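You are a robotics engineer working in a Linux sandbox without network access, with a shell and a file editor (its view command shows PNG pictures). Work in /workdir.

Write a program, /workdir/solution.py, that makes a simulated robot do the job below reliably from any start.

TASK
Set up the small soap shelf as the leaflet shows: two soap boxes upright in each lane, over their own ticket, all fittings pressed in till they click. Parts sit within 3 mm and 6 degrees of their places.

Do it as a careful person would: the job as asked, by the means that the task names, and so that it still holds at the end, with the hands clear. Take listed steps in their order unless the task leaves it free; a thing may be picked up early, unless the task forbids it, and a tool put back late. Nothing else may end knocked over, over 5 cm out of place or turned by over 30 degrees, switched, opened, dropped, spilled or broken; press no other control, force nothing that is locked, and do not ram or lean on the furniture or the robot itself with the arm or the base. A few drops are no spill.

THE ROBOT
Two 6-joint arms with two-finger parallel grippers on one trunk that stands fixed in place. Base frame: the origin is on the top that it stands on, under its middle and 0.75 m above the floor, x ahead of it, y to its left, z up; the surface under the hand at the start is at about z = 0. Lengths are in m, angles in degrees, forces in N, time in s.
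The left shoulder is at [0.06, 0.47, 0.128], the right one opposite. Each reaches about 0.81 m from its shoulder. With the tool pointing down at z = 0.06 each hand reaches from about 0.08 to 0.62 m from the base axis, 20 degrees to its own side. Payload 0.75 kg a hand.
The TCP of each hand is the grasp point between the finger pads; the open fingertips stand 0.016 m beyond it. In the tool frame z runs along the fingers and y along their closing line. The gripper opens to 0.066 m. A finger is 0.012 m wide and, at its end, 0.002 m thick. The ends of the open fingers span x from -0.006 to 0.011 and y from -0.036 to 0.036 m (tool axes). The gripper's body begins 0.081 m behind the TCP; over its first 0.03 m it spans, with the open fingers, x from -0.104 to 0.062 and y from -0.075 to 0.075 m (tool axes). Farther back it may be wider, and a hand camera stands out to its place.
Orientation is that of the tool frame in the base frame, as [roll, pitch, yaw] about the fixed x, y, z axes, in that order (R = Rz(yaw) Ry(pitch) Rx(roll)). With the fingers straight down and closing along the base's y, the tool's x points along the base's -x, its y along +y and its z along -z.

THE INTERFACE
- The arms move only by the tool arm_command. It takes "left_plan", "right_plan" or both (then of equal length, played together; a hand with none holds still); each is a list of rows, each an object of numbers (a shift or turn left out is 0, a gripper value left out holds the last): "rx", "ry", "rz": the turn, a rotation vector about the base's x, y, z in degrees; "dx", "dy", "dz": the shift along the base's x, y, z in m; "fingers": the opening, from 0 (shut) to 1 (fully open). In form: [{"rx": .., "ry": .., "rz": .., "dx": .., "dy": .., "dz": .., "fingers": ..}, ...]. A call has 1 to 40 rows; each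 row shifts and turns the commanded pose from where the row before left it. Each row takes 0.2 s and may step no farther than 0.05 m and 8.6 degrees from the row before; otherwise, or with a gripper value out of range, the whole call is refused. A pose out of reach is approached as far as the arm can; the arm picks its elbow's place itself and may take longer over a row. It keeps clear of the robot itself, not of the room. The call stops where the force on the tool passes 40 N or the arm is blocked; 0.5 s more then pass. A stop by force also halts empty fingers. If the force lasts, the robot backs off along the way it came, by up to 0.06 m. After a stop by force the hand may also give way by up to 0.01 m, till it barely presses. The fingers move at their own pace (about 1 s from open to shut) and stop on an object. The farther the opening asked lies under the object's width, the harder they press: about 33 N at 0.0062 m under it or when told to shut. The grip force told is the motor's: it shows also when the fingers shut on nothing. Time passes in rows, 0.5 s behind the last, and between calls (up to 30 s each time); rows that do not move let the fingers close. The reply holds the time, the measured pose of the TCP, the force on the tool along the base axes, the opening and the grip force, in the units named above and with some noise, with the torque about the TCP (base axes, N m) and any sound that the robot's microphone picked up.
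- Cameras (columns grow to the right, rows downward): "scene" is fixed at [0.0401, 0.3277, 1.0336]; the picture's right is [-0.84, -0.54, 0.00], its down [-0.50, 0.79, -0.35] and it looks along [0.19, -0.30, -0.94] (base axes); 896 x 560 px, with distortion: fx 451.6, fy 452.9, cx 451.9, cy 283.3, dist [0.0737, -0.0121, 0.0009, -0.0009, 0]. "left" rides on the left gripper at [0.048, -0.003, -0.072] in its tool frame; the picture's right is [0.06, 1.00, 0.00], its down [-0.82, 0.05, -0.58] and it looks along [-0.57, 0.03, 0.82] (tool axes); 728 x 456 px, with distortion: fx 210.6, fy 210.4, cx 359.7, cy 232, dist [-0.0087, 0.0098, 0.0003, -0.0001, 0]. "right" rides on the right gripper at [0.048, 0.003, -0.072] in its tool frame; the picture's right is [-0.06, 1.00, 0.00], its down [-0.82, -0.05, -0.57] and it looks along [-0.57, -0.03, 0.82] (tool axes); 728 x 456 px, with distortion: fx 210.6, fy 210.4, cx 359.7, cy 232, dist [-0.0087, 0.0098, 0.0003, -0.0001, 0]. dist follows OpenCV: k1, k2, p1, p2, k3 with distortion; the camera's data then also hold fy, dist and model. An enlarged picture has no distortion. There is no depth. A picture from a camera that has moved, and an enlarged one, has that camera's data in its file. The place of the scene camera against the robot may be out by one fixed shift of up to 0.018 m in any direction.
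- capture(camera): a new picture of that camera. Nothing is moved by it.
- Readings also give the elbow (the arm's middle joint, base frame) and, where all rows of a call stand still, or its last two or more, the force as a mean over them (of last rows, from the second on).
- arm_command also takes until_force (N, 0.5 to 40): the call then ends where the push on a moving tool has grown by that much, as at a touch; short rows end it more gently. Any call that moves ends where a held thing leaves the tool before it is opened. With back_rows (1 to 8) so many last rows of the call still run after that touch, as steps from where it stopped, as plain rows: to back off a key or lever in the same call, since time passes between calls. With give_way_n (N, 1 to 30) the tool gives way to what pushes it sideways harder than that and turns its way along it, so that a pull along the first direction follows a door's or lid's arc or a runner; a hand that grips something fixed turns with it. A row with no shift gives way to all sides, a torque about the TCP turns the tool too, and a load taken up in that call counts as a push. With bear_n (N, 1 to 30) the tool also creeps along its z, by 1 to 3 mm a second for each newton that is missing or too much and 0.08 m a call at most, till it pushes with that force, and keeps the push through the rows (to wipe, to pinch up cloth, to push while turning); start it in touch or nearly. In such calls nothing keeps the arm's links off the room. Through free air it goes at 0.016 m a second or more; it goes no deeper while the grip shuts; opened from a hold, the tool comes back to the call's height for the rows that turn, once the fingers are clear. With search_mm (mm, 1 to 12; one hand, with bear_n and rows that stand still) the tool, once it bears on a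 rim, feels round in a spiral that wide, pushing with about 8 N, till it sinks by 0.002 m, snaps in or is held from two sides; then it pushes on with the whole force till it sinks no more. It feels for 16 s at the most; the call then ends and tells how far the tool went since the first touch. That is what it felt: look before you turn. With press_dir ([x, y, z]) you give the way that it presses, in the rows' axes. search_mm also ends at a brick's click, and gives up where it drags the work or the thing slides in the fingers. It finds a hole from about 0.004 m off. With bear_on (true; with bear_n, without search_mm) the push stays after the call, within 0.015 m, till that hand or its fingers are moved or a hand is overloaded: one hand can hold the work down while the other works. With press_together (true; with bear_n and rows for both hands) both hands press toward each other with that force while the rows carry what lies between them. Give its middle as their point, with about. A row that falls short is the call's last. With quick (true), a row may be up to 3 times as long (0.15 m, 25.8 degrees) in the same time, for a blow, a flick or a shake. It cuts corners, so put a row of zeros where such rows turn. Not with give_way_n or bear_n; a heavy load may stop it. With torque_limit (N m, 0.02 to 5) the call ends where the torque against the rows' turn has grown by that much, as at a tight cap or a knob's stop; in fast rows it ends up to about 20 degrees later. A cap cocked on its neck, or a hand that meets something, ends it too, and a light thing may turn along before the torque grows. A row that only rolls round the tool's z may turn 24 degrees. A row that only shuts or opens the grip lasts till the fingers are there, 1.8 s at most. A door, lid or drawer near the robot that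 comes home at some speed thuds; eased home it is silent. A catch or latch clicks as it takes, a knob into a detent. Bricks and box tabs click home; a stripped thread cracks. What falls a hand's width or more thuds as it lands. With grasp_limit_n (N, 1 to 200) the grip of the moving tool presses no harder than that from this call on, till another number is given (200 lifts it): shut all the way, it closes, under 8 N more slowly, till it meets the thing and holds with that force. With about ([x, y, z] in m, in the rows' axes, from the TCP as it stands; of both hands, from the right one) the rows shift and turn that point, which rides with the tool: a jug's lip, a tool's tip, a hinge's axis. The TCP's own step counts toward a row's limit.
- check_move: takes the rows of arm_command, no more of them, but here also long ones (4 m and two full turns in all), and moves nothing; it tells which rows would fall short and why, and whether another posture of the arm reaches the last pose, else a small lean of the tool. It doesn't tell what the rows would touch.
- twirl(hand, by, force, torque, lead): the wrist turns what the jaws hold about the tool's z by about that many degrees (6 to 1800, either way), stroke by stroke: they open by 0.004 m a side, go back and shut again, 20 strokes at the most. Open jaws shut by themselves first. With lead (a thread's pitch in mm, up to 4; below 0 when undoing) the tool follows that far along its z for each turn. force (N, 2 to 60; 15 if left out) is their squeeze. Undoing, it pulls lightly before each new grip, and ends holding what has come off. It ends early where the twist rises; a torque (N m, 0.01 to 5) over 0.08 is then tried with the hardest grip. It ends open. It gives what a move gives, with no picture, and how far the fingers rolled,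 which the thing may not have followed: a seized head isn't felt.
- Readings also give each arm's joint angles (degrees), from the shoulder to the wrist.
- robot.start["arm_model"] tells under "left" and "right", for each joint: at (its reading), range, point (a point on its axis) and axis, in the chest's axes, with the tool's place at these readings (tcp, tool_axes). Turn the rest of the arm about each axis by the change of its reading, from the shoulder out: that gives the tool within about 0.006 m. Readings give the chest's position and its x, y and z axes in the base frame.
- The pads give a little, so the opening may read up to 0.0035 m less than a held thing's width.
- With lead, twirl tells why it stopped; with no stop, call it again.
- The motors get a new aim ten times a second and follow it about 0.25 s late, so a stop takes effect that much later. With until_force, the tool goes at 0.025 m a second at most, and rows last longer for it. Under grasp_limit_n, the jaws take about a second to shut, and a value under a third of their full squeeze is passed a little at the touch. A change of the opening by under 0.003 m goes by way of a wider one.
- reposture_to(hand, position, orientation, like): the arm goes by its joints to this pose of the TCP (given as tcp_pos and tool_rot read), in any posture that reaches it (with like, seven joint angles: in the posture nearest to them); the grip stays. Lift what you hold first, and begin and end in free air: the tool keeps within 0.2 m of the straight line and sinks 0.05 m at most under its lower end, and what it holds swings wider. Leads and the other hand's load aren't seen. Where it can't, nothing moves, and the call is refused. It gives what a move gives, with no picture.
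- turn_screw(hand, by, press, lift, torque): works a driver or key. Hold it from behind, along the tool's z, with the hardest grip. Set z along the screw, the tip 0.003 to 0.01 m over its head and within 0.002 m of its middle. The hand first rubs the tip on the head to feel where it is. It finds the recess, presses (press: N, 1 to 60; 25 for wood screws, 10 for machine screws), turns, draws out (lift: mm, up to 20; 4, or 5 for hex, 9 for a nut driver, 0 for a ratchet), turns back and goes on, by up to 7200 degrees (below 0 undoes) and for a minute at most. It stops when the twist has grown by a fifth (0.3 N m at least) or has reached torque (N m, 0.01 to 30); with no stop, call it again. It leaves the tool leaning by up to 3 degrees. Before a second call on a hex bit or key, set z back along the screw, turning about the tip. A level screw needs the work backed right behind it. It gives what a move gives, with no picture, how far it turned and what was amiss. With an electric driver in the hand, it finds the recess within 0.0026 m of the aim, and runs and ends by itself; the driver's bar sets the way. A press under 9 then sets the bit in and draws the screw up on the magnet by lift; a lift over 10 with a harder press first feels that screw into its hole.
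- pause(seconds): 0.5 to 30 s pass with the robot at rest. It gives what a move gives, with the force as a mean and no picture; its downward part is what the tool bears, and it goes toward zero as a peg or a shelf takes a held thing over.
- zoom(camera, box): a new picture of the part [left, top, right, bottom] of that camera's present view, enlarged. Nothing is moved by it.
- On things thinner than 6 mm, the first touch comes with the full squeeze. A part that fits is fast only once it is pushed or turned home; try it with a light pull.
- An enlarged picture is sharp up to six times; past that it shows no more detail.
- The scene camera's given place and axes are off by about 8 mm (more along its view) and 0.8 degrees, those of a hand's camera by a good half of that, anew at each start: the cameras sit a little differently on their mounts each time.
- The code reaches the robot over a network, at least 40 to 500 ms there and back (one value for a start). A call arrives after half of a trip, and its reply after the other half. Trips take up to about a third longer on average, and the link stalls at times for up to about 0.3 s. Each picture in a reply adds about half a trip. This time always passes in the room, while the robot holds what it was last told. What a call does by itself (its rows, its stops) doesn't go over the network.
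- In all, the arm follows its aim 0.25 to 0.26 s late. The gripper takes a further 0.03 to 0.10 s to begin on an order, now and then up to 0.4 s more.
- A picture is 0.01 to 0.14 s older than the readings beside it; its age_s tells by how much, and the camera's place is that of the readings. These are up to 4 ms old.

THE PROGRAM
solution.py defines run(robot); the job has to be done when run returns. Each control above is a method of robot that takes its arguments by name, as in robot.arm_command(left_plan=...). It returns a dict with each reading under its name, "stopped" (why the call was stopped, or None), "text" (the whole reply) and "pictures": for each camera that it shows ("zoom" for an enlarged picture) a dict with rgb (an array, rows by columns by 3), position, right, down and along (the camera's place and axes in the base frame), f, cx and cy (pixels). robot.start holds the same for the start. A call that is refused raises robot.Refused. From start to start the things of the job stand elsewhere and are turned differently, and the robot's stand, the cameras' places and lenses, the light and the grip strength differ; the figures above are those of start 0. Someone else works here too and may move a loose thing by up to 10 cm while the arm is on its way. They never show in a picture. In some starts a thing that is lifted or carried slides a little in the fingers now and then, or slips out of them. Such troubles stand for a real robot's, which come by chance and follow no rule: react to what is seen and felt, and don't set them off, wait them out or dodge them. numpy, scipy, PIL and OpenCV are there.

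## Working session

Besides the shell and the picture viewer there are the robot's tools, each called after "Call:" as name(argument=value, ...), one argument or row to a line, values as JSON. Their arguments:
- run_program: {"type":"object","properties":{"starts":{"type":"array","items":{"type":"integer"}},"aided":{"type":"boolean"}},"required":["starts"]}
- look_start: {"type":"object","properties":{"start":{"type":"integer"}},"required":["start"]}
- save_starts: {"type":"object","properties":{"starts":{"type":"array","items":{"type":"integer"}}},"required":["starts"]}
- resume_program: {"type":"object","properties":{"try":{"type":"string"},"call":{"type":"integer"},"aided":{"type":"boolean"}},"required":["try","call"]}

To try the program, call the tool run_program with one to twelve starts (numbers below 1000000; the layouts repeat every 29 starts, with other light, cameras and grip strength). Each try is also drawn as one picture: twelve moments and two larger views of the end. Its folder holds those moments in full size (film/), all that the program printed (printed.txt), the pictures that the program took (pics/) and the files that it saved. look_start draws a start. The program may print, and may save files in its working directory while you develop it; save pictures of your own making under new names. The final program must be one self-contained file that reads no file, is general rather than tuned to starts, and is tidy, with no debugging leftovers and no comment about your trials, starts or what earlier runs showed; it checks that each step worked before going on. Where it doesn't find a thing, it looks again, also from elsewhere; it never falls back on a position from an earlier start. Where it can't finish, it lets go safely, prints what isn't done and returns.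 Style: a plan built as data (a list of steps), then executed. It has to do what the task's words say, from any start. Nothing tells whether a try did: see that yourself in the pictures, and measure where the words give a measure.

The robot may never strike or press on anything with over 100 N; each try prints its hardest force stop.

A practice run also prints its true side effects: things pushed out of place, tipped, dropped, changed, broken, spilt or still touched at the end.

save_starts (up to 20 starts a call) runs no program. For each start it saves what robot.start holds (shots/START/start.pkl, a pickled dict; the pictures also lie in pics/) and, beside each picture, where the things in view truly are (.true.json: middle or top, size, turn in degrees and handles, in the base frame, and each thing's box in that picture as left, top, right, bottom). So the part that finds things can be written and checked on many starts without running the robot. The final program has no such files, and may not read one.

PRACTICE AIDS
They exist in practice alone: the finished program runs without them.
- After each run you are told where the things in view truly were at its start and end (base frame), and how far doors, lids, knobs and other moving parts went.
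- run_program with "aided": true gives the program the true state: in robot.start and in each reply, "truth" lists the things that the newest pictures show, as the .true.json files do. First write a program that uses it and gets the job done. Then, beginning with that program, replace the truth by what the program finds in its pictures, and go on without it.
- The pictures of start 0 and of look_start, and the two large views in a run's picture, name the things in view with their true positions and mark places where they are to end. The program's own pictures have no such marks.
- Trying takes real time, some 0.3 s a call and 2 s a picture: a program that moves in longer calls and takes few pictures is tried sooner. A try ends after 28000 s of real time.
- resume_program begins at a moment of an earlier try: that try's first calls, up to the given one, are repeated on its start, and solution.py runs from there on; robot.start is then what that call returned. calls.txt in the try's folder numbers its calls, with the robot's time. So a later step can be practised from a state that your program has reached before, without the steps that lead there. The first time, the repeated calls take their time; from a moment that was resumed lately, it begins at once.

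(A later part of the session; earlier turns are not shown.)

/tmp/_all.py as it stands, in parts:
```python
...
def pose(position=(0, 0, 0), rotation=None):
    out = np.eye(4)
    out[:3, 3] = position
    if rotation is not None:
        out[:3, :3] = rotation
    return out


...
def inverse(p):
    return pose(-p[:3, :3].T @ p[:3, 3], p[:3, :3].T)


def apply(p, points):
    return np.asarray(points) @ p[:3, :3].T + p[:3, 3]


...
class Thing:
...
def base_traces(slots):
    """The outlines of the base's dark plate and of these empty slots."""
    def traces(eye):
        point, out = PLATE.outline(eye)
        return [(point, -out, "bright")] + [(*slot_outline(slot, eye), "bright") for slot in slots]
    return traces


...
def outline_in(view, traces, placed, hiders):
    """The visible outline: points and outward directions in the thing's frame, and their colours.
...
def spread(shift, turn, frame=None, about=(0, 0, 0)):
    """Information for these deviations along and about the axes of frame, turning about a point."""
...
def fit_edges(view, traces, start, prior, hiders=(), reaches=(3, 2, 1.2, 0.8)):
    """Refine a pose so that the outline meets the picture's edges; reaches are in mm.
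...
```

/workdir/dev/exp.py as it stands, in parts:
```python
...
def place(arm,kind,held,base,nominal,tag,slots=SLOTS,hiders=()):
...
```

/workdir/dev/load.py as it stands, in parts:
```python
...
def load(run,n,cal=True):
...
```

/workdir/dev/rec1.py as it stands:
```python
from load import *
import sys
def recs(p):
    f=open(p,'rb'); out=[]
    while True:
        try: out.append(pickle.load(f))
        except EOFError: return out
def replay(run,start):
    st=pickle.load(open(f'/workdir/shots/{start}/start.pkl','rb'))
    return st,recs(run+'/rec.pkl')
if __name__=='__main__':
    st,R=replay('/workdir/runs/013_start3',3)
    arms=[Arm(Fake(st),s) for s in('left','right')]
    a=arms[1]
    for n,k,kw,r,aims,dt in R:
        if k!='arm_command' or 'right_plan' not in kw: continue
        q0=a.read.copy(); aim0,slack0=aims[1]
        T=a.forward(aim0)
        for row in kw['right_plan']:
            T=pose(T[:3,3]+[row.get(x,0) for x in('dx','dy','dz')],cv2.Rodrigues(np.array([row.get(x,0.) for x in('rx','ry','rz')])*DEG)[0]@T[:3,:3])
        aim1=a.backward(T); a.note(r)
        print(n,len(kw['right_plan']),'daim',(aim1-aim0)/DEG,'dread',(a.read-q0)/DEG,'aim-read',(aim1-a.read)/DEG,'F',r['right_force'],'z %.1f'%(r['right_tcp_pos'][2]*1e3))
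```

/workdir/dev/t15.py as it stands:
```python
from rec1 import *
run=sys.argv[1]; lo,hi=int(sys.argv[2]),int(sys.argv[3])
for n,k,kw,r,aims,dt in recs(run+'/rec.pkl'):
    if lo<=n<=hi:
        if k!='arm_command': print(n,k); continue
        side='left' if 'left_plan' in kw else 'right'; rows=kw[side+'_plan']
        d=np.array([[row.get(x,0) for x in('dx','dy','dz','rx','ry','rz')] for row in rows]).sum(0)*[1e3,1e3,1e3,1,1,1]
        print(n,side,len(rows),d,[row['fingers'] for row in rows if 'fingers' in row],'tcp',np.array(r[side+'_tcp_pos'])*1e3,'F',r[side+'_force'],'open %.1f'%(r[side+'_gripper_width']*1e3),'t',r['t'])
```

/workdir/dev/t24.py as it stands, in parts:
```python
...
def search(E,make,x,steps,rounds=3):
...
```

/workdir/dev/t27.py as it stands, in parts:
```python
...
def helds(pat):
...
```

```bash
cd /workdir/dev; python3 - <<'E'
import cv2
i=cv2.imread('../runs/018_start7/v25b.jpg'); print(i.shape); cv2.imwrite('m.png',cv2.resize(i[60:640,280:1180],None,fx=1.8,fy=1.8,interpolation=cv2.INTER_CUBIC))
E
grep -h "^  base" ../runs/01[78]_*/log.txt | tr -d '[]' | awk '{d=sqrt($4*$4+$5*$5); if(d>1.5) print}' ; grep -h "^  base" ../runs/01[78]_*/log.txt | wc -l
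```

```text
(912, 1456, 3)
  base 0.88 161 1.7 0.6 -0.2 0.0 -0.3 -0.1
  base 0.70 138 1.5 1.0 -0.5 0.1 -0.2 0.0
  base 0.96 72 -0.6 -1.4 -0.7 -0.3 0.1 0.1
  base 0.85 174 1.7 -1.0 -0.8 -0.1 -0.1 0.1
  base 0.87 165 -0.8 1.3 0.1 0.2 0.1 -0.0
  base 0.88 157 -1.6 0.5 0.2 0.1 0.3 -0.0
  base 0.93 85 -0.4 -2.8 0.1 -0.5 0.1 -0.0
  base 0.87 79 0.1 -1.5 -0.6 -0.3 -0.0 0.1
  base 0.67 89 -0.5 2.6 -0.1 0.5 0.1 0.1
  base 0.91 75 -1.3 -1.1 0.4 -0.2 0.2 0.0
  base 0.88 74 -1.4 -0.9 0.3 -0.2 0.2 -0.0
  base 0.84 88 -0.5 2.5 -0.4 0.4 0.1 -0.1
  base 0.83 88 -0.5 2.7 -0.4 0.5 0.1 -0.1
169
```

View /workdir/dev/m.png

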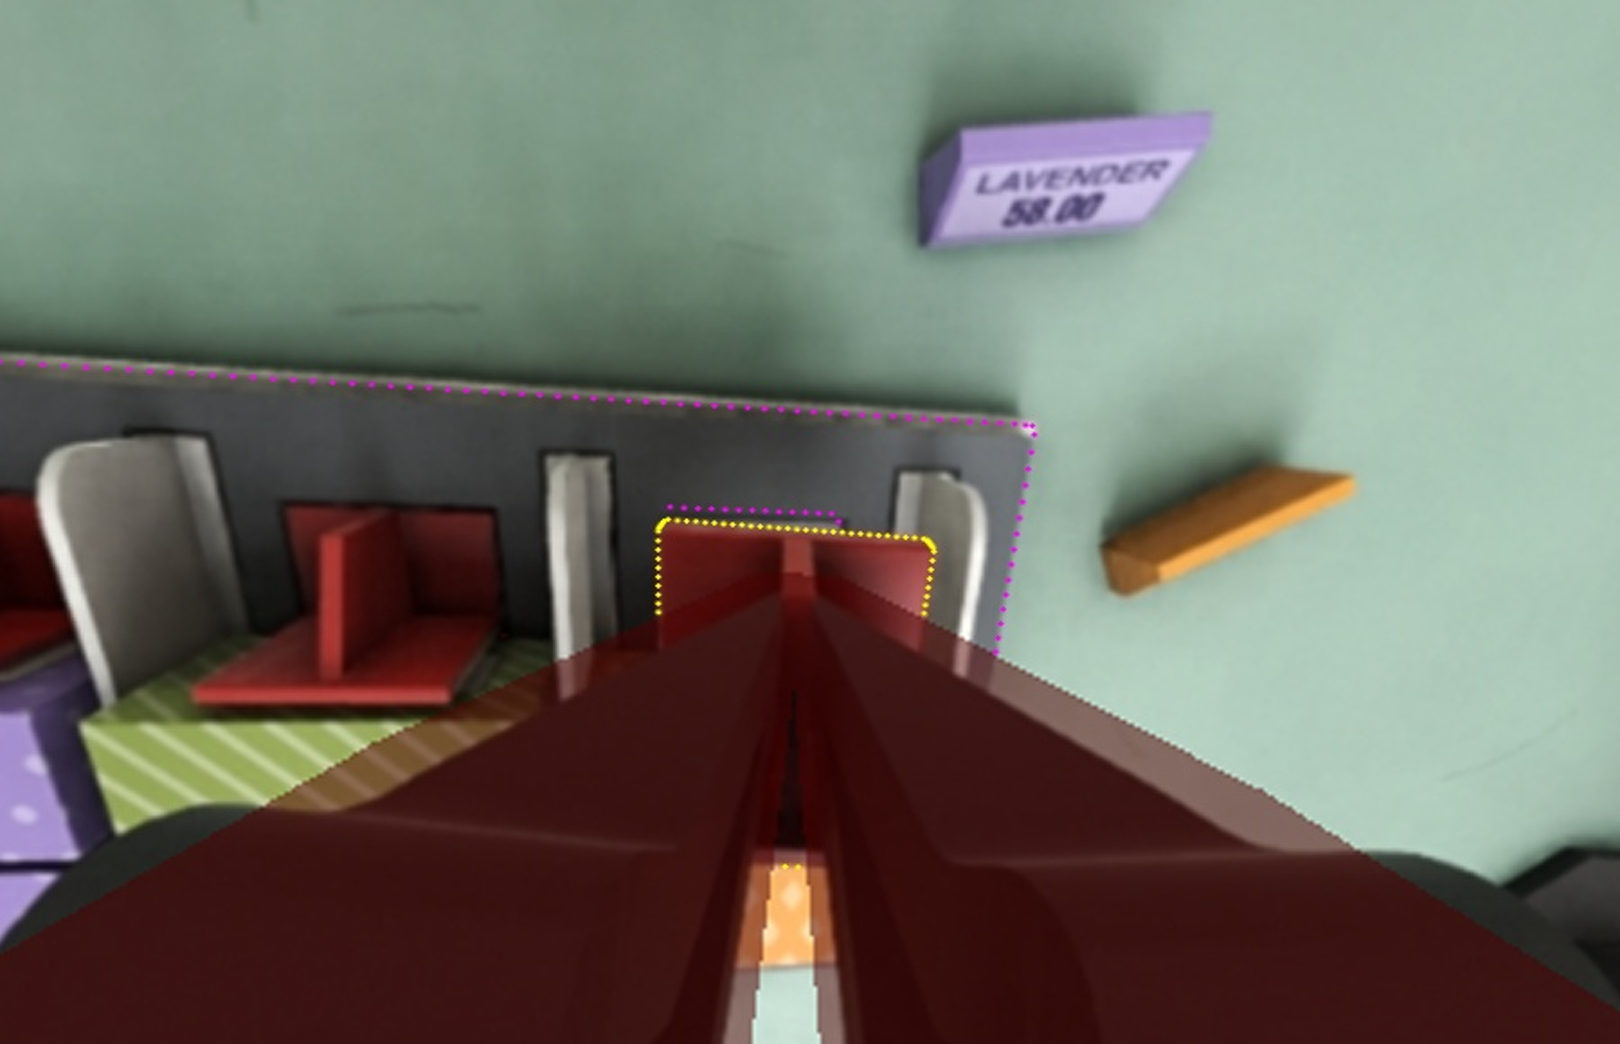

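```bash
cd /workdir/dev; cat > t33.py <<'E'
import re,glob,sys,numpy as np
np.set_printoptions(precision=2,suppress=True,linewidth=200)
g=lambda l:[np.array(x.split(),float) for x in re.findall(r'\[(.*?)\]',l)]
R=[];K=[]
for f in sorted(glob.glob(sys.argv[1]+'/log.txt')):
    L=open(f).read().split('\n')
    for i,l in enumerate(L):
        m=re.match(r'#\d+ call \d+ t=\d+ the (.*) at',l)
        if m: kind=m[1].split()[-1]
        if l.startswith('  base'): b=g(l)[0]
        if l.startswith('  held'): h=g(l)[0]
        if ': snap' in l and len(g(L[i+1]))==3 and kind!='box': R.append(np.r_[g(L[i+1])[0],b[:3],h[:3]]); K.append(kind)
R=np.array(R); K=np.array(K)
for k in ['all',*set(K)]:
    r=R[(K==k)|(k=='all')]; print(k,len(r),'with',np.sqrt((r[:,:3]**2).mean(0)),'mean',r[:,:3].mean(0),'without',np.sqrt(((r[:,:3]+r[:,3:6])**2).mean(0)),'half',np.sqrt(((r[:,:3]+r[:,3:6]/2)**2).mean(0)),'corr rms',np.sqrt((r[:,3:6]**2).mean(0)))
E
python3 t33.py '../runs/01[78]_*'
```

```text
all 112 with [0.72 0.74 1.4 ] mean [ 0.21 -0.44 -0.84] without [0.95 1.04 1.63] half [0.79 0.82 1.5 ] corr rms [0.58 0.75 0.46]
ticket 22 with [0.44 0.8  1.01] mean [ 0.03 -0.68 -0.53] without [0.89 1.34 1.31] half [0.63 1.06 1.14] corr rms [0.63 0.64 0.48]
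flag 7 with [0.98 0.83 2.93] mean [ 0.69 -0.47 -0.94] without [1.23 1.72 3.1 ] half [1.05 1.2  3.  ] corr rms [0.72 1.25 0.64]
stop 27 with [0.88 0.95 1.35] mean [ 0.01 -0.31 -1.18] without [1.02 0.96 1.77] half [0.91 0.82 1.55] corr rms [0.55 0.99 0.51]
fence 24 with [0.86 0.59 1.65] mean [ 0.62 -0.51 -1.14] without [1.09 0.65 1.99] half [0.91 0.58 1.81] corr rms [0.73 0.43 0.48]
divider 32 with [0.49 0.55 0.84] mean [ 0.08 -0.32 -0.53] without [0.7  0.91 0.67] half [0.57 0.69 0.74] corr rms [0.38 0.61 0.31]
```

```bash
cd /workdir/dev; cat > t34.py <<'E'
from t27 import *
import re
g=lambda l:[np.array(x.split(),float) for x in re.findall(r'\[(.*?)\]',l)]
def events(pat):
  for run in sorted(glob.glob(pat)):
    H=list(helds(run)); L=open(run+'/log.txt').read().split('\n'); k=-1; ns=sorted(int(f.split('state')[1][:-4]) for f in glob.glob(run+'/state*.pkl'))
    for i,l in enumerate(L):
        if l.startswith('  held'): k+=1
        if l.startswith('  base'): b=g(l)[0]
        if ': snap' in l and len(g(L[i+1]))==3 and 'box' not in H[k]['kind']:
            d=H[k]; n=int(d['f'].split('held')[1][:-4]); st=pickle.load(open(f'{run}/state{max(k for k in ns if k<n)}.pkl','rb')); d['done']=st['done']; d['e']=(g(L[i+1])[0]+b[:3])[:2]; yield d
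def measure(d,reaches,parts,prior=(.8,.3)):
    v,base=d['view'],d['base']; empty=[s.place[:2]+s.slot for i,s in enumerate(PLAN) if s.slot and i not in d['done']]
    near=d['hiders']+[Thing(d['K'],d['tool']@d['pose'])]; found=[outline_in(v,base_traces(empty),base,near)]
    for t in near:
        if t.fitted and t.kind.name.split()[-1] in parts:
            p,o,c=outline_in(v,t.kind.traces,t.pose,[x for x in near if x is not t]); r=inverse(base)@t.pose; found.append((apply(r,p),o@r[:3,:3].T,c))
    f=fit_edges(v,lambda eye:found,base,spread(prior[0]*MM,prior[1]*DEG,about=apply(inverse(base),v.pose[:3,3])),(),reaches)
    at=pose(apply(inverse(base),d['tool'][:3,3])*(1,1,0)+(0,0,.02)); return tw(base@at,f.pose@at)[:2],f.support
E=list(events('/workdir/runs/01[78]_*')); K=np.array([d['kind'].split()[-1] for d in E]); e0=np.array([d['e'] for d in E])
A=('divider','fence','stop','ticket')
for reaches,parts,prior in(((3,2,1.2,.8),(),(.8,.3)),((1.5,1,.8),(),(.8,.3)),((3,2,1.2,.8),A,(.8,.3)),((1.5,1,.8),A,(.8,.3)),((2,1.2,.8),A[1:3],(.8,.3)),((2,1.2,.8),A,(.5,.15))):
    r=[measure(d,reaches,parts,prior) for d in E]; e=e0-np.array([x[0] for x in r])
    print(reaches,parts,prior,'rms',np.sqrt((e**2).mean(0)),{k:(np.sqrt((e[K==k]**2).mean(0)).round(2).tolist(),abs(e[K==k]).max().round(1).item()) for k in sorted(set(K.tolist()))},np.percentile([x[1] for x in r],[0,10,50]),flush=True)
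E
python3 t34.py
```

```text
(3, 2, 1.2, 0.8) () (0.8, 0.3) rms [0.73 0.67] {'divider': ([0.48, 0.57], 1.4), 'fence': ([0.95, 0.49], 1.8), 'flag': ([0.95, 0.84], 1.9), 'stop': ([0.85, 0.81], 2.4), 'ticket': ([0.45, 0.74], 1.5)} [0.47 0.77 0.88]
(1.5, 1, 0.8) () (0.8, 0.3) rms [0.73 0.68] {'divider': ([0.48, 0.57], 1.4), 'fence': ([0.95, 0.49], 1.8), 'flag': ([0.95, 1.28], 2.5), 'stop': ([0.85, 0.67], 1.9), 'ticket': ([0.46, 0.74], 1.5)} [0.34 0.76 0.87]
(3, 2, 1.2, 0.8) ('divider', 'fence', 'stop', 'ticket') (0.8, 0.3) rms [0.68 0.67] {'divider': ([0.48, 0.55], 1.5), 'fence': ([0.85, 0.51], 1.7), 'flag': ([1.22, 0.79], 2.0), 'stop': ([0.67, 0.76], 1.9), 'ticket': ([0.49, 0.82], 1.7)} [0.52 0.63 0.74]
(1.5, 1, 0.8) ('divider', 'fence', 'stop', 'ticket') (0.8, 0.3) rms [0.68 0.65] {'divider': ([0.48, 0.55], 1.5), 'fence': ([0.85, 0.51], 1.7), 'flag': ([1.21, 0.82], 2.0), 'stop': ([0.67, 0.67], 1.9), 'ticket': ([0.48, 0.82], 1.7)} [0.53 0.63 0.75]
(2, 1.2, 0.8) ('fence', 'stop') (0.8, 0.3) rms [0.71 0.66] {'divider': ([0.48, 0.57], 1.4), 'fence': ([0.97, 0.5], 1.8), 'flag': ([0.94, 0.81], 1.9), 'stop': ([0.75, 0.7], 2.0), 'ticket': ([0.49, 0.81], 1.6)} [0.52 0.71 0.82]
(2, 1.2, 0.8) ('divider', 'fence', 'stop', 'ticket') (0.5, 0.15) rms [0.69 0.69] {'divider': ([0.49, 0.54], 1.3), 'fence': ([0.86, 0.49], 1.7), 'flag': ([1.16, 1.19], 2.1), 'stop': ([0.69, 0.68], 2.0), 'ticket': ([0.48, 0.82], 1.6)} [0.52 0.61 0.73]
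```

```bash
cd /workdir/dev; cat > t35.py <<'E'
import re,glob,sys,numpy as np
np.set_printoptions(precision=1,suppress=True,linewidth=200)
g=lambda l:[np.array(x.split(),float) for x in re.findall(r'\[(.*?)\]',l)]
R=[]
for f in sorted(glob.glob(sys.argv[1]+'/log.txt')):
    L=open(f).read().split('\n')
    for i,l in enumerate(L):
        m=re.match(r'#\d+ call \d+ t=\d+ the (.*) at (\S+), (\S+) mm on the base (\w+).*slant (\S+)',l)
        if m: M=m
        if l.startswith('  base'): b=g(l)[0]; j=i
        if l.startswith('  check') and 'true-mine' in l:
            A=[g(x)[0] for x in L[j+1:i] if x.startswith('    at')]; t=g(l)[0]
            print(f[8:18],M[2].rjust(3),M[3].rjust(4),M[4][0],M[5].rjust(5),'true',t[:2],'base',b[:2],'at',*[a for a in A[-4:]],re.search(r'yaw.*tilt \d+',l)[0]); R.append(np.r_[float(M[3]),t[:2],A[-1][:2]])
R=np.array(R); np.set_printoptions(precision=2)
for y in(-18,13.5):
    r=R[R[:,0]==y]; print(y,'true',r[:,1:3].mean(0),r[:,1:3].std(0),'at',r[:,3:].mean(0),r[:,3:].std(0),'rest',(r[:,1:3]-r[:,3:]).mean(0),(r[:,1:3]-r[:,3:]).std(0))
E
python3 t35.py '../runs/01[78]_*'
```

```text
017_start0 -126   14 l   0/0 true [-0.1  1.3] base [-0.   1.1] at [ 0.7 -0.2 -0.8] [ 0.1 -0.7  0.2] [0.9 0.1 0.7] [ 0.3  0.2 -0.3] yaw 0.3 tilt 0
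017_start0 -42   14 l   0/0 true [-0.1  0.8] base [-0.4  1.2] at [-0.   1.1  0.2] [ 1.1 -0.3  2.3] [ 0.9 -0.8  0.9] [ 1.1 -0.4 -0.6] yaw 0.8 tilt 0
017_start0  42   14 r 10/10 true [ 0.1 -0.4] base [-0.2 -0.6] at [-0.6  0.1 -0.6] [0.2 0.7 0.3] [-0.2  1.1  4.2] [ 0.6  0.3 -0.8] yaw -0.0 tilt 0
017_start0 126   14 r   5/5 true [ 0.5 -0.4] base [-0.1 -0.2] at [0.7 0.7 0.2] [ 0.3 -0.7  0.9] [0.4 0.5 0.5] [ 1.   0.2 -0.7] yaw -0.0 tilt 0
017_start0 -84  -36 l   0/0 true [1.6 0.4] base [1.7 0.6] at [ 0.7 -0.1  2.4] [ 1.4 -1.1 -0.9] [ 1.4 -1.1 -1. ] [ 1.4 -0.6 -2.2] yaw 1.0 tilt 0
017_start0   0  -36 l   0/0 true [1.  0.5] base [1.1 0.7] at [-0.4 -0.3  0.3] [ 1.4 -0.4  2. ] [ 1.5 -0.5  0.5] [ 1.2 -0.6 -0.3] yaw 0.8 tilt 0
017_start0 -84  -18 r 10/10 true [-1.3 -0. ] base [ 0.  -0.3] at [0.5 0.  1.3] [ 0.7  0.9 -1.4] [0.4 0.2 1. ] [ 0.4  0.6 -1.5] yaw 0.1 tilt 0
017_start0   0  -18 r   0/0 true [ 1.3 -1.1] base [ 0.3 -0.2] at [-0.6 -0.1 -6.1] [ 0.1 -2.5  1. ] [ 1.1 -0.4  0.3] [ 0.8 -0.2 -1.2] yaw -0.0 tilt 0
017_start0  84  -18 r   0/0 true [-1.  -0.5] base [ 0.1 -0.3] at [ 0.2  0.5 -0.3] [ 0.1 -0.4  0.3] [-0.8 -0.6 -0.4] [-0.4 -0.5 -1.1] yaw -0.2 tilt 0
017_start0 -84 13.5 r 20/23 true [ 0.1 -1.4] base [ 0.7 -0.2] at [0.7 0.5 1.7] [ 0.   0.  -0.6] [ 0.6  0.9 -2.8] [ 0.2  0.4 -0.3] yaw 0.3 tilt 0
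017_start0   0 13.5 r  5/13 true [0.6 2.8] base [ 0.3 -0. ] at [ 0.9  0.3 -0.4] [-0.4 -0.2 -0.5] [-0.1  0.1  0.8] [-0.1  0.7 -0.6] yaw 0.2 tilt 0
017_start0  84 13.5 r 10/16 true [ 1.  -0.9] base [ 0.5 -0.1] at [-0.1  0.1  0.3] [0.2 0.2 0.2] [ 1.  -0.2  0.4] [ 0.5 -0.1 -1.3] yaw 0.0 tilt 0
017_start0   0 44.4 r   0/0 true [-0.  -0.2] base [ 0.2 -1.4] at [0.8 0.7 1.8] [1.  0.9 0.3] [ 1.4  0.4 -0.6] [ 0.7  1.  -1.8] yaw -0.1 tilt 0
017_start0  84 44.4 r   0/0 true [ 0.2 -0.4] base [-0.6 -1.4] at [ 0.1 -0.2  1.8] [-0.   0.7  1.3] [0.8 1.7 0.3] [ 1.4  1.3 -2. ] yaw 0.6 tilt 0
017_start0 -84 -64.7 l   0/0 true [ 1.9 -0.7] base [ 1.7 -1. ] at [0.3 0.5 1.7] [ 0.4 -0.6  3.1] [ 0.2 -0.6  0.9] [ 0.2 -0.6 -2.9] yaw -0.2 tilt 4
017_start1 -126   14 l   5/5 true [-0.3 -0.7] base [-0.3 -0.6] at [ 0.9 -0.9 -0.5] [1.8 1.9 6. ] [1.6 1.9 5.8] [-0.6 -0.4 -1.1] yaw 0.1 tilt 0
017_start1 -42   14 l   0/0 true [-0.5 -0.5] base [-0.5 -0.2] at [0.4 0.8 0.5] [-0.9  0.8  0.9] [ 0.2 -0.1  4.2] [-0.4 -0.5 -0.9] yaw -0.1 tilt 0
017_start1  42   14 r   0/0 true [ 0.1 -0.3] base [ 0.1 -0.4] at [-0.9 -0.4 -1.4] [ 1.  -1.2 -0.3] [-0.3 -0.9  0.3] [ 0.1 -0.9 -0.8] yaw -0.2 tilt 0
017_start1 126   14 r   0/0 true [ 0.5 -0.8] base [ 0.3 -0.9] at [-1.   0.3  1.6] [ 0.2  0.4 -0.2] [-0.8  0.1  5.3] [-0.2 -1.3 -0.1] yaw 0.0 tilt 0
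017_start1   0  -36 l   0/0 true [-0.4  0.3] base [-0.3  0.2] at [-0.2  0.8  1.9] [ 0.  -1.2  1.8] [ 0.1 -0.2  1.4] [ 0.6 -0.7 -2.4] yaw 0.2 tilt 0
017_start1  84  -36 l 10/10 true [0.  0.4] base [0.  0.7] at [ 0.3 -1.1  1.8] [-0.8  0.2 -0.1] [ 0.1 -0.1  1.4] [-0.3 -0.6 -2.2] yaw -0.3 tilt 0
017_start1 -84  -18 l   0/0 true [ 1.1 -0.2] base [-0.4  0.1] at [ 0.9 -0.4  0.5] [-0.5 -0.8  0. ] [-0.6  0.2  0.1] [ 0.9 -0.  -0.9] yaw 0.2 tilt 0
017_start1   0  -18 r 10/10 true [-0.1  1.8] base [-0.4  0.1] at [ 0.4 -1.4 -0.3] [-0.7 -0.1 -1.1] [ 0.9  0.1 -0.3] [ 0.5  0.6 -0.8] yaw -0.4 tilt 0
017_start1  84  -18 r   0/0 true [-0.2  2.9] base [ 0.1 -0.2] at [-0.5  0.2 -7.1] [-0.1 -0.1 -0.6] [0.1 0.4 0.1] [-0.3  1.2 -0.5] yaw -0.2 tilt 2
017_start1 -84 13.5 l  0/12 true [ 0.5 -1. ] base [0.1 0.1] at [ 0.7  0.3 -0.7] [ 0.1 -0.2 -1. ] [0.  0.8 0.6] [ 0.1 -1.5 -0.4] yaw -0.5 tilt 0
017_start1   0 13.5 r 20/23 true [-0.7 -0.1] base [0.1 0.2] at [ 0.5 -0.2 -0.2] [ 0.3  0.3 -1. ] [-0.6 -1.2  0.1] [-1.   0.7 -0.6] yaw 1.0 tilt 0
017_start1  84 13.5 r  5/13 true [1.5 1.5] base [-0.2 -0.4] at [ 0.7 -0.6 -0.8] [-0.3  0.9 -1. ] [-0.2  2.   0.4] [-0.   0.4 -1.1] yaw 0.1 tilt 0
017_start1 -84 44.4 l   0/0 true [-0.4 -0.6] base [ 0.  -0.6] at [-0.2  0.6  0.8] [ 0.7 -1.7 -0.7] [0.1 0.3 4.5] [-0.7 -0.3 -0.6] yaw 0.2 tilt 0
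017_start1  84 44.4 r   0/0 true [-0.2 -0.6] base [-0.6 -0.6] at [-0.8 -0.3  0.5] [-0.2  0.3  1. ] [-0.9  0.5  4.2] [ 0.5 -0.7 -1.9] yaw -0.6 tilt 0
017_start1 -84 -64.7 l   0/0 true [ 0.3 -0.6] base [ 0.3 -0.4] at [1.4 0.7 1.3] [-0.7 -0.8  4. ] [-0.6 -0.7  1.9] [-0.6 -0.9 -1.4] yaw -0.5 tilt 1
017_start2 -126   14 l   0/0 true [ 0.8 -0.8] base [ 0.3 -0.6] at [0.2 0.6 1.6] [ 0.4  0.2 -0.2] [ 0.5 -0.1  0.8] [ 0.4 -0.1 -1. ] yaw 0.1 tilt 0
017_start2 -42   14 l   0/0 true [ 0.6 -0.9] base [ 0.6 -0.6] at [-0.9 -0.1  1. ] [0.  0.4 0.8] [0.2 0.4 3.5] [ 0.4 -0.6 -0. ] yaw 0.0 tilt 0
017_start2  42   14 l   5/5 true [0.4 0.2] base [ 0.3 -0.4] at [-1.4  0.3  2.6] [0.4 0.4 0.3] [0.2 0.4 1.1] yaw -0.0 tilt 0
017_start2 126   14 l 15/15 true [ 0.2 -0.1] base [0.  0.2] at [-0.9  0.8  1.8] [ 0.6 -0.   2.2] [ 0.4 -0.2  1.7] [ 0.2  0.1 -1. ] yaw 0.1 tilt 0
017_start2   0  -36 l   0/0 true [0.4 0.1] base [1.  0.3] at [-0.8 -1.2  0.3] [ 0.2 -0.8  0.7] [-0.  -0.7  1. ] yaw 0.1 tilt 0
017_start2  84  -36 l 10/10 true [ 1.5 -0.3] base [ 0.2 -0.3] at [-1.  -0.3  1.4] [-0.5  0.1  1.5] [-0.3 -0.3  0.3] [ 0.2 -0.8 -2.3] yaw -0.7 tilt 0
017_start2 -84  -18 r 20/20 true [-2.3 -0.5] base [ 0.2 -0.3] at [0.  0.2 3.2] [-0.3  0.8 -0.2] [-0.2  0.1  2. ] [-0.6 -0.1 -0. ] yaw -0.5 tilt 1
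017_start2   0  -18 r   0/0 true [-1.7 -0.9] base [-0.1  0.1] at [-0.4  0.7  0.7] [ 0.1 -0.2  1.6] [ 0.3 -0.7 -1.2] [-0.6 -0.4  0.4] yaw -0.3 tilt 1
017_start2  84  -18 r   0/0 true [-1.7  0.9] base [-0.3 -0.3] at [-0.  -0.3  0.7] [ 0.7 -0.7  0.4] [-0.4 -0.5  0.9] [-0.7 -0.  -0.6] yaw -0.2 tilt 0
017_start2 -84 13.5 r 10/16 true [5.2 0.1] base [0.3 0.2] at [-0.9  1.2  1.1] [-0.9  0.   1.7] [-1.1  1.   1. ] [-0.8 -0.1  0.8] yaw 0.5 tilt 1
017_start2   0 13.5 r  0/12 true [ 0.7 -5.3] base [ 0.3 -0.2] at [-0.1  0.2 -0.4] [0.1 0.8 1.1] [-0.6 -0.4  2.6] [ 0.3  0.7 -0.7] yaw -1.1 tilt 0
017_start2  84 13.5 r  0/12 true [-0.1 -0.8] base [ 0.4 -0.5] at [0.2 0.7 1. ] [-0.3  0.   0.1] [-0.2 -0.6  1.2] [ 0.8  0.4 -0.9] yaw -0.3 tilt 0
017_start2 -84 44.4 l   0/0 true [ 0.8 -0.4] base [ 1.  -0.4] at [-1.5  0.9  1.9] [-1.4 -0.9 -2.9] [-0.3 -0.1  1. ] [-0.2 -0.1 -1.6] yaw 0.5 tilt 0
017_start2  84 44.4 l 20/20 true [ 0.4 -1.1] base [-0.4 -0.5] at [-1.1 -0.7 -2.8] [ 0.2 -1.   2. ] [ 0.3 -1.3 -1. ] [ 0.8 -1.1 -2. ] yaw -0.0 tilt 0
017_start2 -84 -64.7 l   0/0 true [ 0.8 -2. ] base [ 0.9 -1.2] at [-0.6 -0.3  1. ] [-0.5  0.2 -0.5] [ 0.3 -0.8  3.8] [ 0.1 -0.8  0.2] yaw -0.1 tilt 1
017_start4 -126   14 l   0/0 true [-0.6 -0.7] base [-0.4 -0.6] at [-0.   0.2  0.1] [-0.5 -0.7  0.7] [0.2 0.5 4.9] [-0.5 -0.3 -0.3] yaw 0.0 tilt 0
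017_start4 -42   14 l   0/0 true [-0.6 -0.5] base [-0.8  0. ] at [-0.4 -0.4  1.4] [-1.1 -0.9 -0.1] [0.8 0.7 4.4] [-0.2 -0.3 -0.9] yaw 0.0 tilt 0
017_start4  42   14 l   5/5 true [-0.3  0.3] base [-0.5  0.3] at [-0.7 -0.4  1.3] [-1.   0.1 -1.3] [ 0.3 -0.3  0.9] [ 0.5  0.  -0.4] yaw -0.2 tilt 0
017_start4 126   14 l 40/40 true [-0.4 -0.5] base [-0.5  0.9] at [ 1.  -0.1 -2.2] [-0.9  0.6  1.1] [ 0.3 -0.5  2.5] [-0.3 -0.9 -1. ] yaw -0.4 tilt 0
017_start4   0  -36 l   0/0 true [-0.5  0.3] base [-0.7  0.3] at [-0.1  0.1 -1.4] [ 0.9 -0.1  2.7] [ 0.8 -0.7 -0.6] [ 1.  -0.1 -1.8] yaw 0.3 tilt 0
017_start4  84  -36 l   5/5 true [-0.6  0.4] base [-0.4  0.6] at [1.7 0.8 4.6] [ 1.1 -0.8 -1. ] [ 1.1 -0.8 -1.2] [ 1.6 -0.4 -2. ] yaw 0.7 tilt 0
017_start4 -84  -18 l   5/5 true [0.3 1. ] base [-0.5  0.2] at [-1.3  1.1 -0. ] [-0.8  0.8  0.3] [0.2 0.7 1.2] [0.6 0.4 0.6] yaw -0.1 tilt 0
017_start4   0  -18 l   0/0 true [0.3 2. ] base [-0.5  0.5] at [ 1.9 -0.7  0.7] [-0.2  1.   1.6] [-1.3 -0.9 -0.7] [-0.1  0.4 -0.9] yaw 0.5 tilt 2
017_start4  84  -18 r   0/0 true [0.1 1.4] base [ 0.  -0.3] at [0.  0.6 0.6] [-0.2  0.3 -0.7] [ 0.5 -1.1  0.3] [-0.  -0.5 -0.1] yaw -0.0 tilt 2
017_start4 -84 13.5 l  0/12 true [-0.9 -0.6] base [-0.5 -0.1] at [-0.7 -0.7 -2.8] [ 0.6 -1.2 -0.8] [ 0.9 -0.5 -0.2] [ 0.2  0.5 -0.2] yaw -0.1 tilt 0
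017_start4   0 13.5 l 10/16 true [ 0.8 -6.7] base [-0.1 -0.2] at [ 1.3 -1.3  2.9] [-0.2 -0.2 -3.3] [-1.   0.3  0.2] [-0.7 -0.1 -0.7] yaw -0.1 tilt 0
017_start4  84 13.5 r 20/23 true [-1.   0.3] base [-0.6 -0. ] at [1.2 0.9 1.3] [ 1.2  0.5 -2.3] [0.3 0.5 0.7] [-0.2  1.1  1.3] yaw 0.5 tilt 0
017_start4   0 44.4 l   5/5 true [-0.8  0.2] base [-0.8 -0.1] at [-0.5 -0.2  2.6] [-0.9 -0.5  0. ] [-1.3 -0.5 -0.7] [-1.3 -0.3 -0.9] yaw -0.1 tilt 0
017_start4  84 44.4 r 15/15 true [-0.6  0.2] base [0.4 0.3] at [ 0.8  0.6 -2.1] [-1.7 -1.   1.8] [-1.3  0.1  1.8] [-1.4  0.  -0.8] yaw -0.2 tilt 0
017_start4 -84 -64.7 l   0/0 true [-0.1 -0.2] base [ 0.2 -0.2] at [ 0.6 -0.1 -0.3] [-0.5 -0.2  1.7] [-0.7 -0.6  0.4] [-0.8 -0.7 -2.5] yaw -0.4 tilt 3
018_start3 -84  -18 r 30/30 true [-1. -1.] base [-0.8  1.3] at [-0.1  1.1  1.4] [-1.1 -0.4  0.6] [-1.3 -0.5  0.5] [-1.2 -0.7  0.5] yaw 0.0 tilt 0
018_start3   0  -18 r 15/15 true [-1.  1.] base [-1.6  0.5] at [-0.3  0.7  1.3] [-0.4  0.9  0.3] [-0.5  0.7  0.2] [-0.1  0.5  0.3] yaw 0.0 tilt 0
018_start3  84  -18 r   0/0 true [ 0. -0.] base [-0.5 -1. ] at [-1.  -0.6  1.5] [-0.1  0.8  0.7] [-0.2  0.8  0.6] [0.2 0.6 0.9] yaw 0.0 tilt 0
018_start3 -84 13.5 l  0/12 true [-0.  -0.5] base [ 0.3 -0.1] at [ 0.2 -0.2 -0.9] [ 0.2  0.8 -0.4] [-0.   0.8 -0.7] [ 0.   0.7 -0.7] yaw 0.0 tilt 0
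018_start3   0 13.5 l 20/23 true [ 0.  -0.5] base [-0.   0.1] at [-0.   0.2  1.9] [ 0.6  0.  -0.3] [ 0.2 -0.5 -0.6] [-0.  -0.6 -0.7] yaw 0.0 tilt 0
018_start3  84 13.5 r 10/16 true [ 1.  -0.5] base [ 0.1 -1.3] at [-0.   0.1 -0.6] [0.7 0.9 0.9] [0.5 0.7 1. ] [0.5 0.7 0.9] yaw 0.0 tilt 0
018_start5 -84  -18 r 30/30 true [0. 2.] base [ 0.  -0.7] at [ 0.6  0.3 -0.7] [-0.5  1.   1. ] [-0.4  0.9  1. ] [0.2 0.4 1.3] yaw 0.0 tilt 0
018_start5   0  -18 r 15/15 true [0. 2.] base [-0.1 -0.5] at [-1.   1.1  2.5] [-0.1  0.7  0.1] [ 0.4  0.3 -0. ] [ 0.4  0.2 -0. ] yaw 0.0 tilt 0
018_start5  84  -18 r   0/0 true [ 1. -0.] base [ 0.7 -0.1] at [-0.4 -0.1  0.2] [ 0.7 -0.4  0.4] [ 0.7 -0.6  0.5] [ 1.  -0.7  0.5] yaw 0.0 tilt 0
018_start5 -84 13.5 l  0/12 true [1.  0.5] base [-0.4 -0.6] at [-0.7  0.5 -0.4] [ 0.1 -0.   1.5] [ 0.1 -0.3  0.8] [ 0.2 -0.3  0.8] yaw 0.0 tilt 0
018_start5   0 13.5 r 30/32 true [ 1.  -0.5] base [ 0.8 -1.1] at [-0.6 -0.4  1.9] [ 0.4  0.3 -0. ] [ 1.  -0.4 -0.3] [ 1.  -0.4 -0.3] yaw 0.0 tilt 0
018_start5  84 13.5 r 10/16 true [1.  1.5] base [ 0.7 -0.5] at [-0.5 -0.2  2.4] [-0.5 -0.7  0.3] [ 0.3 -0.4  0.1] [1.8 0.4 1.4] yaw 1.0 tilt 0
018_start6 -84  -18 l   0/0 true [-0.  1.] base [-0.2 -0. ] at [-0.3 -0.4 -0.4] [-0.8 -0.5  0. ] [-0.7 -0.4 -0.1] [-0.5 -0.4 -0.1] yaw 0.0 tilt 0
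018_start6   0  -18 r 15/15 true [1. 1.] base [-0.1  0.6] at [ 0.4  1.2 -1.2] [0.8 0.2 0.4] [1.3 0.1 0.4] [1.5 0.1 0.6] yaw 0.0 tilt 0
018_start6  84  -18 r   0/0 true [-1.  1.] base [-0.7 -0.4] at [-0.3  0.2 -0.8] [ 0.2 -0.   1.3] [0.1 0.1 1.4] [ 0.2 -0.   1.7] yaw 0.0 tilt 0
018_start6 -84 13.5 l  0/12 true [-1.   0.5] base [-0.2 -0.1] at [0.2 0.2 0.5] [-0.4  0.3  0.4] [-0.6  0.3  0.4] [-0.6  0.4  0.5] yaw 1.0 tilt 0
018_start6   0 13.5 l 15/19 true [0.  0.5] base [0.2 0.6] at [-0.4 -0.3 -1.9] [-0.4  0.3  0.3] [-0.5 -0.2  0.2] [-0.9  0.1  0.1] yaw 0.0 tilt 0
018_start6  84 13.5 r 15/19 true [1.  7.5] base [ 0.1 -0.6] at [ 0.1 -0.2 -0.5] [0.8 0.6 0.9] [0.8 0.5 0.8] [1.1 0.4 0.8] yaw 0.0 tilt 0
018_start7 -84  -18 r   0/0 true [-1.2  1.8] base [0.4 0. ] at [ 0.1  0.5 -0.2] [-0.6  0.4 -0.2] [-0.6  0.3 -0.3] [-0.6  0.3 -0.2] yaw -1.0 tilt 0
018_start7   0  -18 r 10/10 true [-0.8  1. ] base [0.2 0.1] at [-0.1  0.6  0.2] [ 0.4  0.7 -0.3] [ 0.4  0.7 -0.4] [ 0.4  0.7 -0.4] yaw 0.0 tilt 0
018_start7  84  -18 r   0/0 true [-1.5 -0.7] base [ 0.4 -0.4] at [-0.4  1.2  0.6] [-0.6 -0.8  0.2] [-0.7 -0.8  0.1] [-0.7 -0.8  0.1] yaw 0.0 tilt 0
018_start7 -84 13.5 r 10/16 true [-0.4  6.4] base [ 0.3 -0. ] at [ 0.5  0.4 -0.2] [0.4 0.3 0.2] [ 0.2 -0.3  0.5] [ 0.4 -0.4  0.5] yaw 0.0 tilt 0
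018_start7   0 13.5 r 30/32 true [-1.6 -0.3] base [0.1 0.2] at [0.6 0.5 0.4] [-1.   0.6 -0.2] [-1.   0.5 -0.3] [-1.   0.5 -0.3] yaw 0.0 tilt 0
018_start7  84 13.5 r  0/12 true [-2.4  7.1] base [ 0.4 -0.1] at [-0.2 -0.3 -0. ] [-0.4  0.   0.8] [-1.3 -0.3 -0.1] [-1.3 -0.4 -0.1] yaw 0.0 tilt 0
-18 true [-0.4   0.66] [0.96 1.1 ] at [0.05 0.07] [0.64 0.51] rest [-0.46  0.59] [0.64 0.87]
13.5 true [0.3 0.4] [1.39 3.13] at [0.02 0.17] [0.74 0.56] rest [0.28 0.22] [1.4  3.23]
```

```bash
cd /workdir/dev; sed -n 303,341p ../runs/018_start5/log.txt | cut -c1-170;  sed -n 285,346p ../runs/018_start6/log.txt | cut -c1-170; python3 t15.py ../runs/018_start6 471 475;  python3 t15.py ../runs/018_start6 502 506; python3 t15.py ../runs/018_start5 480 484
```

```text
    at [0.6 -0.9 -0.7] [0.1 0.0 -0.0] F [8.5 -1.3 -0.9] 
  gripped 2.8 of 4 F 32.9
  held 0.98 118 [0.4 -0.1 -0.6 -0.3 -0.2 -0.2] open 2.8 | far
  base 0.83 71 [-0.6 -0.5 -0.4 -0.1 0.0 0.2]
    at [-1.6 1.9 2.7] [0.5 0.3 -0.0] F [8.4 -7.1 -1.6] 
    at [-0.1 -1.3 -0.8] [-0.1 -0.3 0.2] F [-0.3 -0.2 1.7] 
    at [-0.4 -1.0 -0.3] [-0.2 -0.1 0.1] F [6.3 -6.8 -2.2] 
    at [0.4 -0.1 -2.2] [-0.4 -0.3 -0.4] F [-9.0 7.6 0.1] 
    at [0.9 -0.8 0.5] [-0.1 0.0 0.2] F [-9.0 7.1 -0.5] 
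    at [-0.3 1.0 2.9] [0.3 0.4 0.2] F [-6.9 6.0 2.2] 
    at [0.8 -0.0 1.9] [0.3 0.5 -0.2] F [-6.8 6.1 4.8] 
    at [1.6 -1.2 -0.4] [0.1 0.3 -0.2] F [-0.4 1.8 -0.6] 
    at [2.0 -1.2 -1.4] [0.0 0.3 -0.3] F [-7.1 7.4 4.1] 
    >> call 481 arm_command  : snap
    at [1.6 -1.0 -2.6] [0.1 0.4 -0.4] F [-11.5 11.9 8.1] 
    at [1.3 -0.7 -3.2] [0.2 0.5 -0.4] F [-8.8 9.4 9.9] 
    >> call 484 arm_command  : pop
  TROUBLE at call 484: the back stop has popped out again; open 13.9 tips [426.6 -33.4 90.9]
  world: wanting [] []
#20 call 494 t=853 the back stop at 84, 44.4 mm on the base right final from [420.1 -33.8 42.0] tips (0, 6, 29) slant 5/5
  seen 0.76 68 [0.6 1.2 -0.0 0.5 0.4 0.5] | far
    at [-1.0 0.4 2.2] [0.4 0.8 -0.1] F [-8.2 6.5 0.0] 
    at [0.4 0.0 -0.2] [0.4 0.7 -0.1] F [-8.3 6.9 -0.1] 
    at [-0.7 0.1 2.2] [0.3 0.2 -0.1] F [6.7 -5.0 -0.9] 
    >> call 501 arm_command  : snap
  gripped 2.8 of 4 F 33.5
    >> call 502 arm_command  : pop
  held 0.95 125 [0.5 -2.5 -2.5 -1.0 -0.5 -0.1] open 2.8 | far
  base 0.82 58 [-0.6 -0.7 -0.4 -0.1 0.1 0.1]
    at [-0.4 1.8 2.3] [0.4 0.5 -0.4] F [6.0 -5.6 -1.7] 
    at [-0.5 -1.2 -0.2] [-0.1 -0.0 -0.1] F [6.8 -6.8 -1.6] 
    at [-0.3 -1.0 -0.2] [-0.2 -0.1 0.3] F [3.9 -3.6 -0.7] 
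    at [1.1 -0.6 -1.2] [-0.3 -0.3 -0.2] F [-8.9 7.5 0.9] 
    at [0.3 0.5 3.6] [0.1 0.1 0.0] F [-7.4 7.0 1.6] 
    at [0.4 0.1 3.4] [0.1 0.2 0.0] F [-4.6 5.5 1.2] 
    at [0.7 -1.1 2.6] [-0.2 0.2 -0.1] F [-0.5 1.9 -0.1] 
    >> call 512 arm_command  : snap
    at [1.4 -0.5 -1.9] [-0.4 0.4 -0.2] F [-11.7 11.9 5.5] 
    at [1.4 -0.5 -2.0] [-0.4 0.5 -0.3] F [-7.9 8.6 6.4] 
    at [1.2 -0.4 0.6] [0.2 0.1 -0.1] F [-0.4 -0.1 1.5] 
  gripped 2.8 of 4 F 32.7
  held 0.91 53 [0.1 0.6 0.3 0.7 -0.2 -0.2] open 2.8 | true-mine [0.5 1.8 2.2] yaw 0.1 tilt 8 vs 8.5
  base 0.67 89 [-0.5 2.6 -0.1 0.5 0.1 0.1]
    at [1.1 1.0 3.2] [0.1 -0.1 -0.0] F [-10.0 -7.9 -1.7] 
    at [-0.2 1.3 1.4] [-0.1 -0.0 -0.0] F [1.4 0.5 0.6] 
    at [-0.4 -0.3 -1.8] [-0.3 0.3 -0.1] F [10.3 9.0 0.3] 
    at [-0.6 0.3 4.8] [0.0 -0.1 0.1] F [9.0 7.6 3.1] 
    at [-0.5 -0.3 4.8] [0.5 -0.2 0.1] F [0.3 -0.1 0.9] 
    at [-0.7 -3.8 3.0] [-0.3 -0.2 0.1] F [-4.4 -2.5 -1.4] 
    at [-0.9 -3.0 2.0] [-0.3 -0.2 0.2] F [-1.3 1.1 1.8] 
    at [-1.1 -3.0 -0.4] [-0.5 -0.1 0.3] F [-4.2 -1.8 0.9] 
    >> call 472 arm_command  : snap
    at [-0.6 -2.9 -2.2] [-0.6 -0.2 0.4] F [-3.8 0.3 4.8] 
    at [-0.4 -3.1 -2.2] [-0.6 -0.2 0.4] F [8.4 6.7 12.8] 
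    >> call 475 arm_command  : pop
  TROUBLE at call 475: the back stop has popped out again; open 13.8 tips [454.5 48.0 95.7]
  world: wanting [] []
#21 call 485 t=1011 the back stop at 0, 44.4 mm on the base left final from [448.2 46.7 42.0] tips (0, 6, 29) slant 5/5
  seen 0.97 86 [-0.9 -0.3 -0.0 -0.2 0.0 -0.2] | true-mine [0.9 0.8 0.0] yaw 0.2 tilt 0 vs 0.2
    at [1.0 0.1 1.6] [-0.0 -0.2 -0.1] F [-9.4 -7.7 -3.0] 
    at [-0.2 -0.6 -2.3] [-0.1 0.2 0.3] F [3.2 2.8 2.4] 
    at [-0.0 -0.3 -1.3] [-0.0 0.1 0.1] F [2.4 1.8 1.3] 
    >> call 492 arm_command  : snap
  gripped 2.8 of 4 F 33.2
    >> call 493 arm_command  : pop
  held 0.98 119 [-0.2 0.3 -1.7 0.2 -0.2 -0.4] open 2.8 | true-mine [0.5 0.6 1.6] yaw -0.3 tilt 9 vs 8.4
  base 0.73 60 [-0.8 0.1 -0.2 -0.0 0.2 0.0]
    at [0.3 0.8 3.9] [0.3 -0.2 -0.2] F [-10.3 -6.8 -2.2] 
    at [-0.2 -0.2 -0.5] [-0.0 -0.0 -0.2] F [-0.4 -0.2 1.2] 
    at [-0.9 -0.2 -0.9] [-0.3 0.3 0.3] F [9.9 8.1 0.6] 
    at [0.3 0.2 4.0] [0.3 -0.4 -0.1] F [9.0 5.7 2.6] 
    at [0.1 -0.9 2.8] [0.1 -0.4 -0.1] F [6.5 7.0 2.0] 
    at [-0.4 -0.9 2.7] [-0.1 -0.4 0.1] F [-2.6 0.0 -2.5] 
    at [-1.0 -1.0 0.5] [-0.2 -0.3 0.1] F [-1.9 2.7 0.0] 
    >> call 503 arm_command  : snap
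    at [-0.8 -0.6 -0.8] [-0.3 -0.4 0.2] F [-3.0 0.8 1.6] 
    at [-0.6 -0.4 -1.2] [-0.3 -0.5 0.2] F [-1.8 0.2 1.1] 
    >> call 506 arm_command  : pop
  TROUBLE at call 506: the back stop has popped out again; open 13.8 tips [453.6 48.0 88.1]
  world: wanting [] []
#22 call 516 t=1075 the back stop at 0, 44.4 mm on the base left final from [448.2 46.7 42.0] tips (0, 6, 29) slant 5/5
  seen 0.97 75 [-0.7 -0.4 -0.1 -0.3 0.1 0.3] | true-mine [0.6 0.9 0.1] yaw -0.3 tilt 0 vs 0.3
    at [-0.1 0.6 2.3] [0.3 -0.2 0.1] F [-9.3 -5.9 -1.9] 
    at [0.4 0.6 1.3] [-0.0 -0.1 -0.1] F [1.9 2.3 2.5] 
    at [-0.5 -0.4 -0.0] [-0.2 0.1 -0.0] F [1.1 3.0 1.9] 
    >> call 523 arm_command  : snap
  gripped 2.8 of 4 F 32.8
    >> call 524 arm_command  : pop
  held 0.95 117 [-0.2 0.0 -1.5 0.2 -0.1 -0.4] open 2.8 | true-mine [0.2 0.6 1.5] yaw 0.4 tilt 8 vs 8.0
  base 0.76 62 [-1.3 0.1 -0.2 -0.0 0.2 0.1]
    at [0.7 -0.2 3.9] [0.3 -0.3 0.0] F [-8.8 -7.4 -2.4] 
    at [1.1 -0.1 2.6] [0.3 -0.3 0.0] F [3.2 2.2 2.4] 
    at [1.2 -0.5 0.1] [-0.1 -0.1 -0.4] F [-8.9 -9.2 -3.1] 
    at [0.7 -0.3 -1.1] [-0.3 0.3 -0.0] F [-1.6 -1.5 0.0] 
    at [-1.1 0.5 -2.8] [-0.3 0.4 -0.0] F [10.5 9.4 0.3] 
    at [-0.6 0.5 -0.8] [0.1 -0.0 -0.1] F [1.5 1.2 -1.8] 
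    at [0.2 -0.9 -0.1] [-0.0 0.0 0.2] F [9.8 8.8 0.3] 
    at [0.2 -1.0 -0.1] [0.1 -0.1 0.3] F [2.2 2.9 1.3] 
    >> call 535 arm_command  : snap
    at [0.2 -0.5 -1.2] [-0.0 -0.3 0.4] F [10.8 11.6 4.1] 
    at [0.2 -0.5 -1.2] [-0.0 -0.3 0.4] F [3.9 6.2 1.1] 
471 left 3 [-2.12  0.98 -7.76  0.57  0.85  0.02] [] tcp [450.7  37.4  65.8] F [-1.8, 4.2, 0.9] open 2.8 t 980.4
472 left 3 [-2.15  1.06 -7.7   0.57  0.84  0.03] [] tcp [450.8  36.9  63.9] F [0.3, 3.8, 4.8] open 2.8 t 981.9
473 left 1 [ 4.07 -1.13  6.74 -0.59 -1.31  0.03] [] tcp [450.6  36.7  63.9] F [6.8, -8.3, 12.8] open 2.8 t 982.9
474 left 1 [0. 0. 0. 0. 0. 0.] [0.21212121212121213] tcp [448.2  37.6  60.1] F [-1.5, 3.3, 1.5] open 13.8 t 984.1
475 left 10 [ 0.9   1.79 76.58 -5.25 -5.09 -0.39] [] tcp [447.6  38.  112. ] F [6.9, -9.8, 0.6] open 13.8 t 987.0
502 left 3 [-2.17  0.94 -7.86  0.56  0.87  0.02] [] tcp [454.   37.4  60. ] F [2.7, 1.9, 0.0] open 2.8 t 1042.7
503 left 3 [-2.23  1.01 -7.8   0.56  0.87  0.03] [] tcp [454.4  37.2  58.7] F [0.8, 3.0, 1.6] open 2.8 t 1044.1
504 left 1 [ 4.39  0.38  0.53 -0.23 -0.82  0.08] [] tcp [454.6  37.   58.3] F [0.2, 1.8, 1.1] open 2.8 t 1045.1
505 left 1 [0. 0. 0. 0. 0. 0.] [0.21212121212121213] tcp [452.5  37.5  53.1] F [-4.9, 6.7, -0.6] open 13.8 t 1046.4
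506 left 9 [ 0.6   0.01 75.8  -5.12 -5.29 -0.15] [] tcp [454.   37.9 105.4] F [8.4, -10.1, 1.0] open 13.8 t 1049.1
480 right 2 [-2.29 -1.04 -7.52 -0.57  0.88 -0.03] [] tcp [427.4 -32.7  61.4] F [7.4, 7.1, 4.1] open 2.8 t 824.1
481 right 2 [-2.33 -1.13 -7.46 -0.57  0.88 -0.04] [] tcp [427.6 -32.3  60.2] F [11.9, 11.4, 8.1] open 2.8 t 825.1
482 right 1 [ 4.35 -0.26  0.01  0.11 -1.1  -0.05] [] tcp [427.9 -32.   59.7] F [9.4, 8.8, 9.9] open 2.8 t 825.9
483 right 1 [0. 0. 0. 0. 0. 0.] [0.21212121212121213] tcp [426.2 -33.8  56.5] F [2.4, 1.8, 3.4] open 13.7 t 826.9
484 right 8 [ 4.82  2.49 57.01  0.4  -1.17  0.36] [] tcp [429.6 -31.4 111.2] F [-5.9, -8.6, -2.6] open 13.9 t 829.0
```

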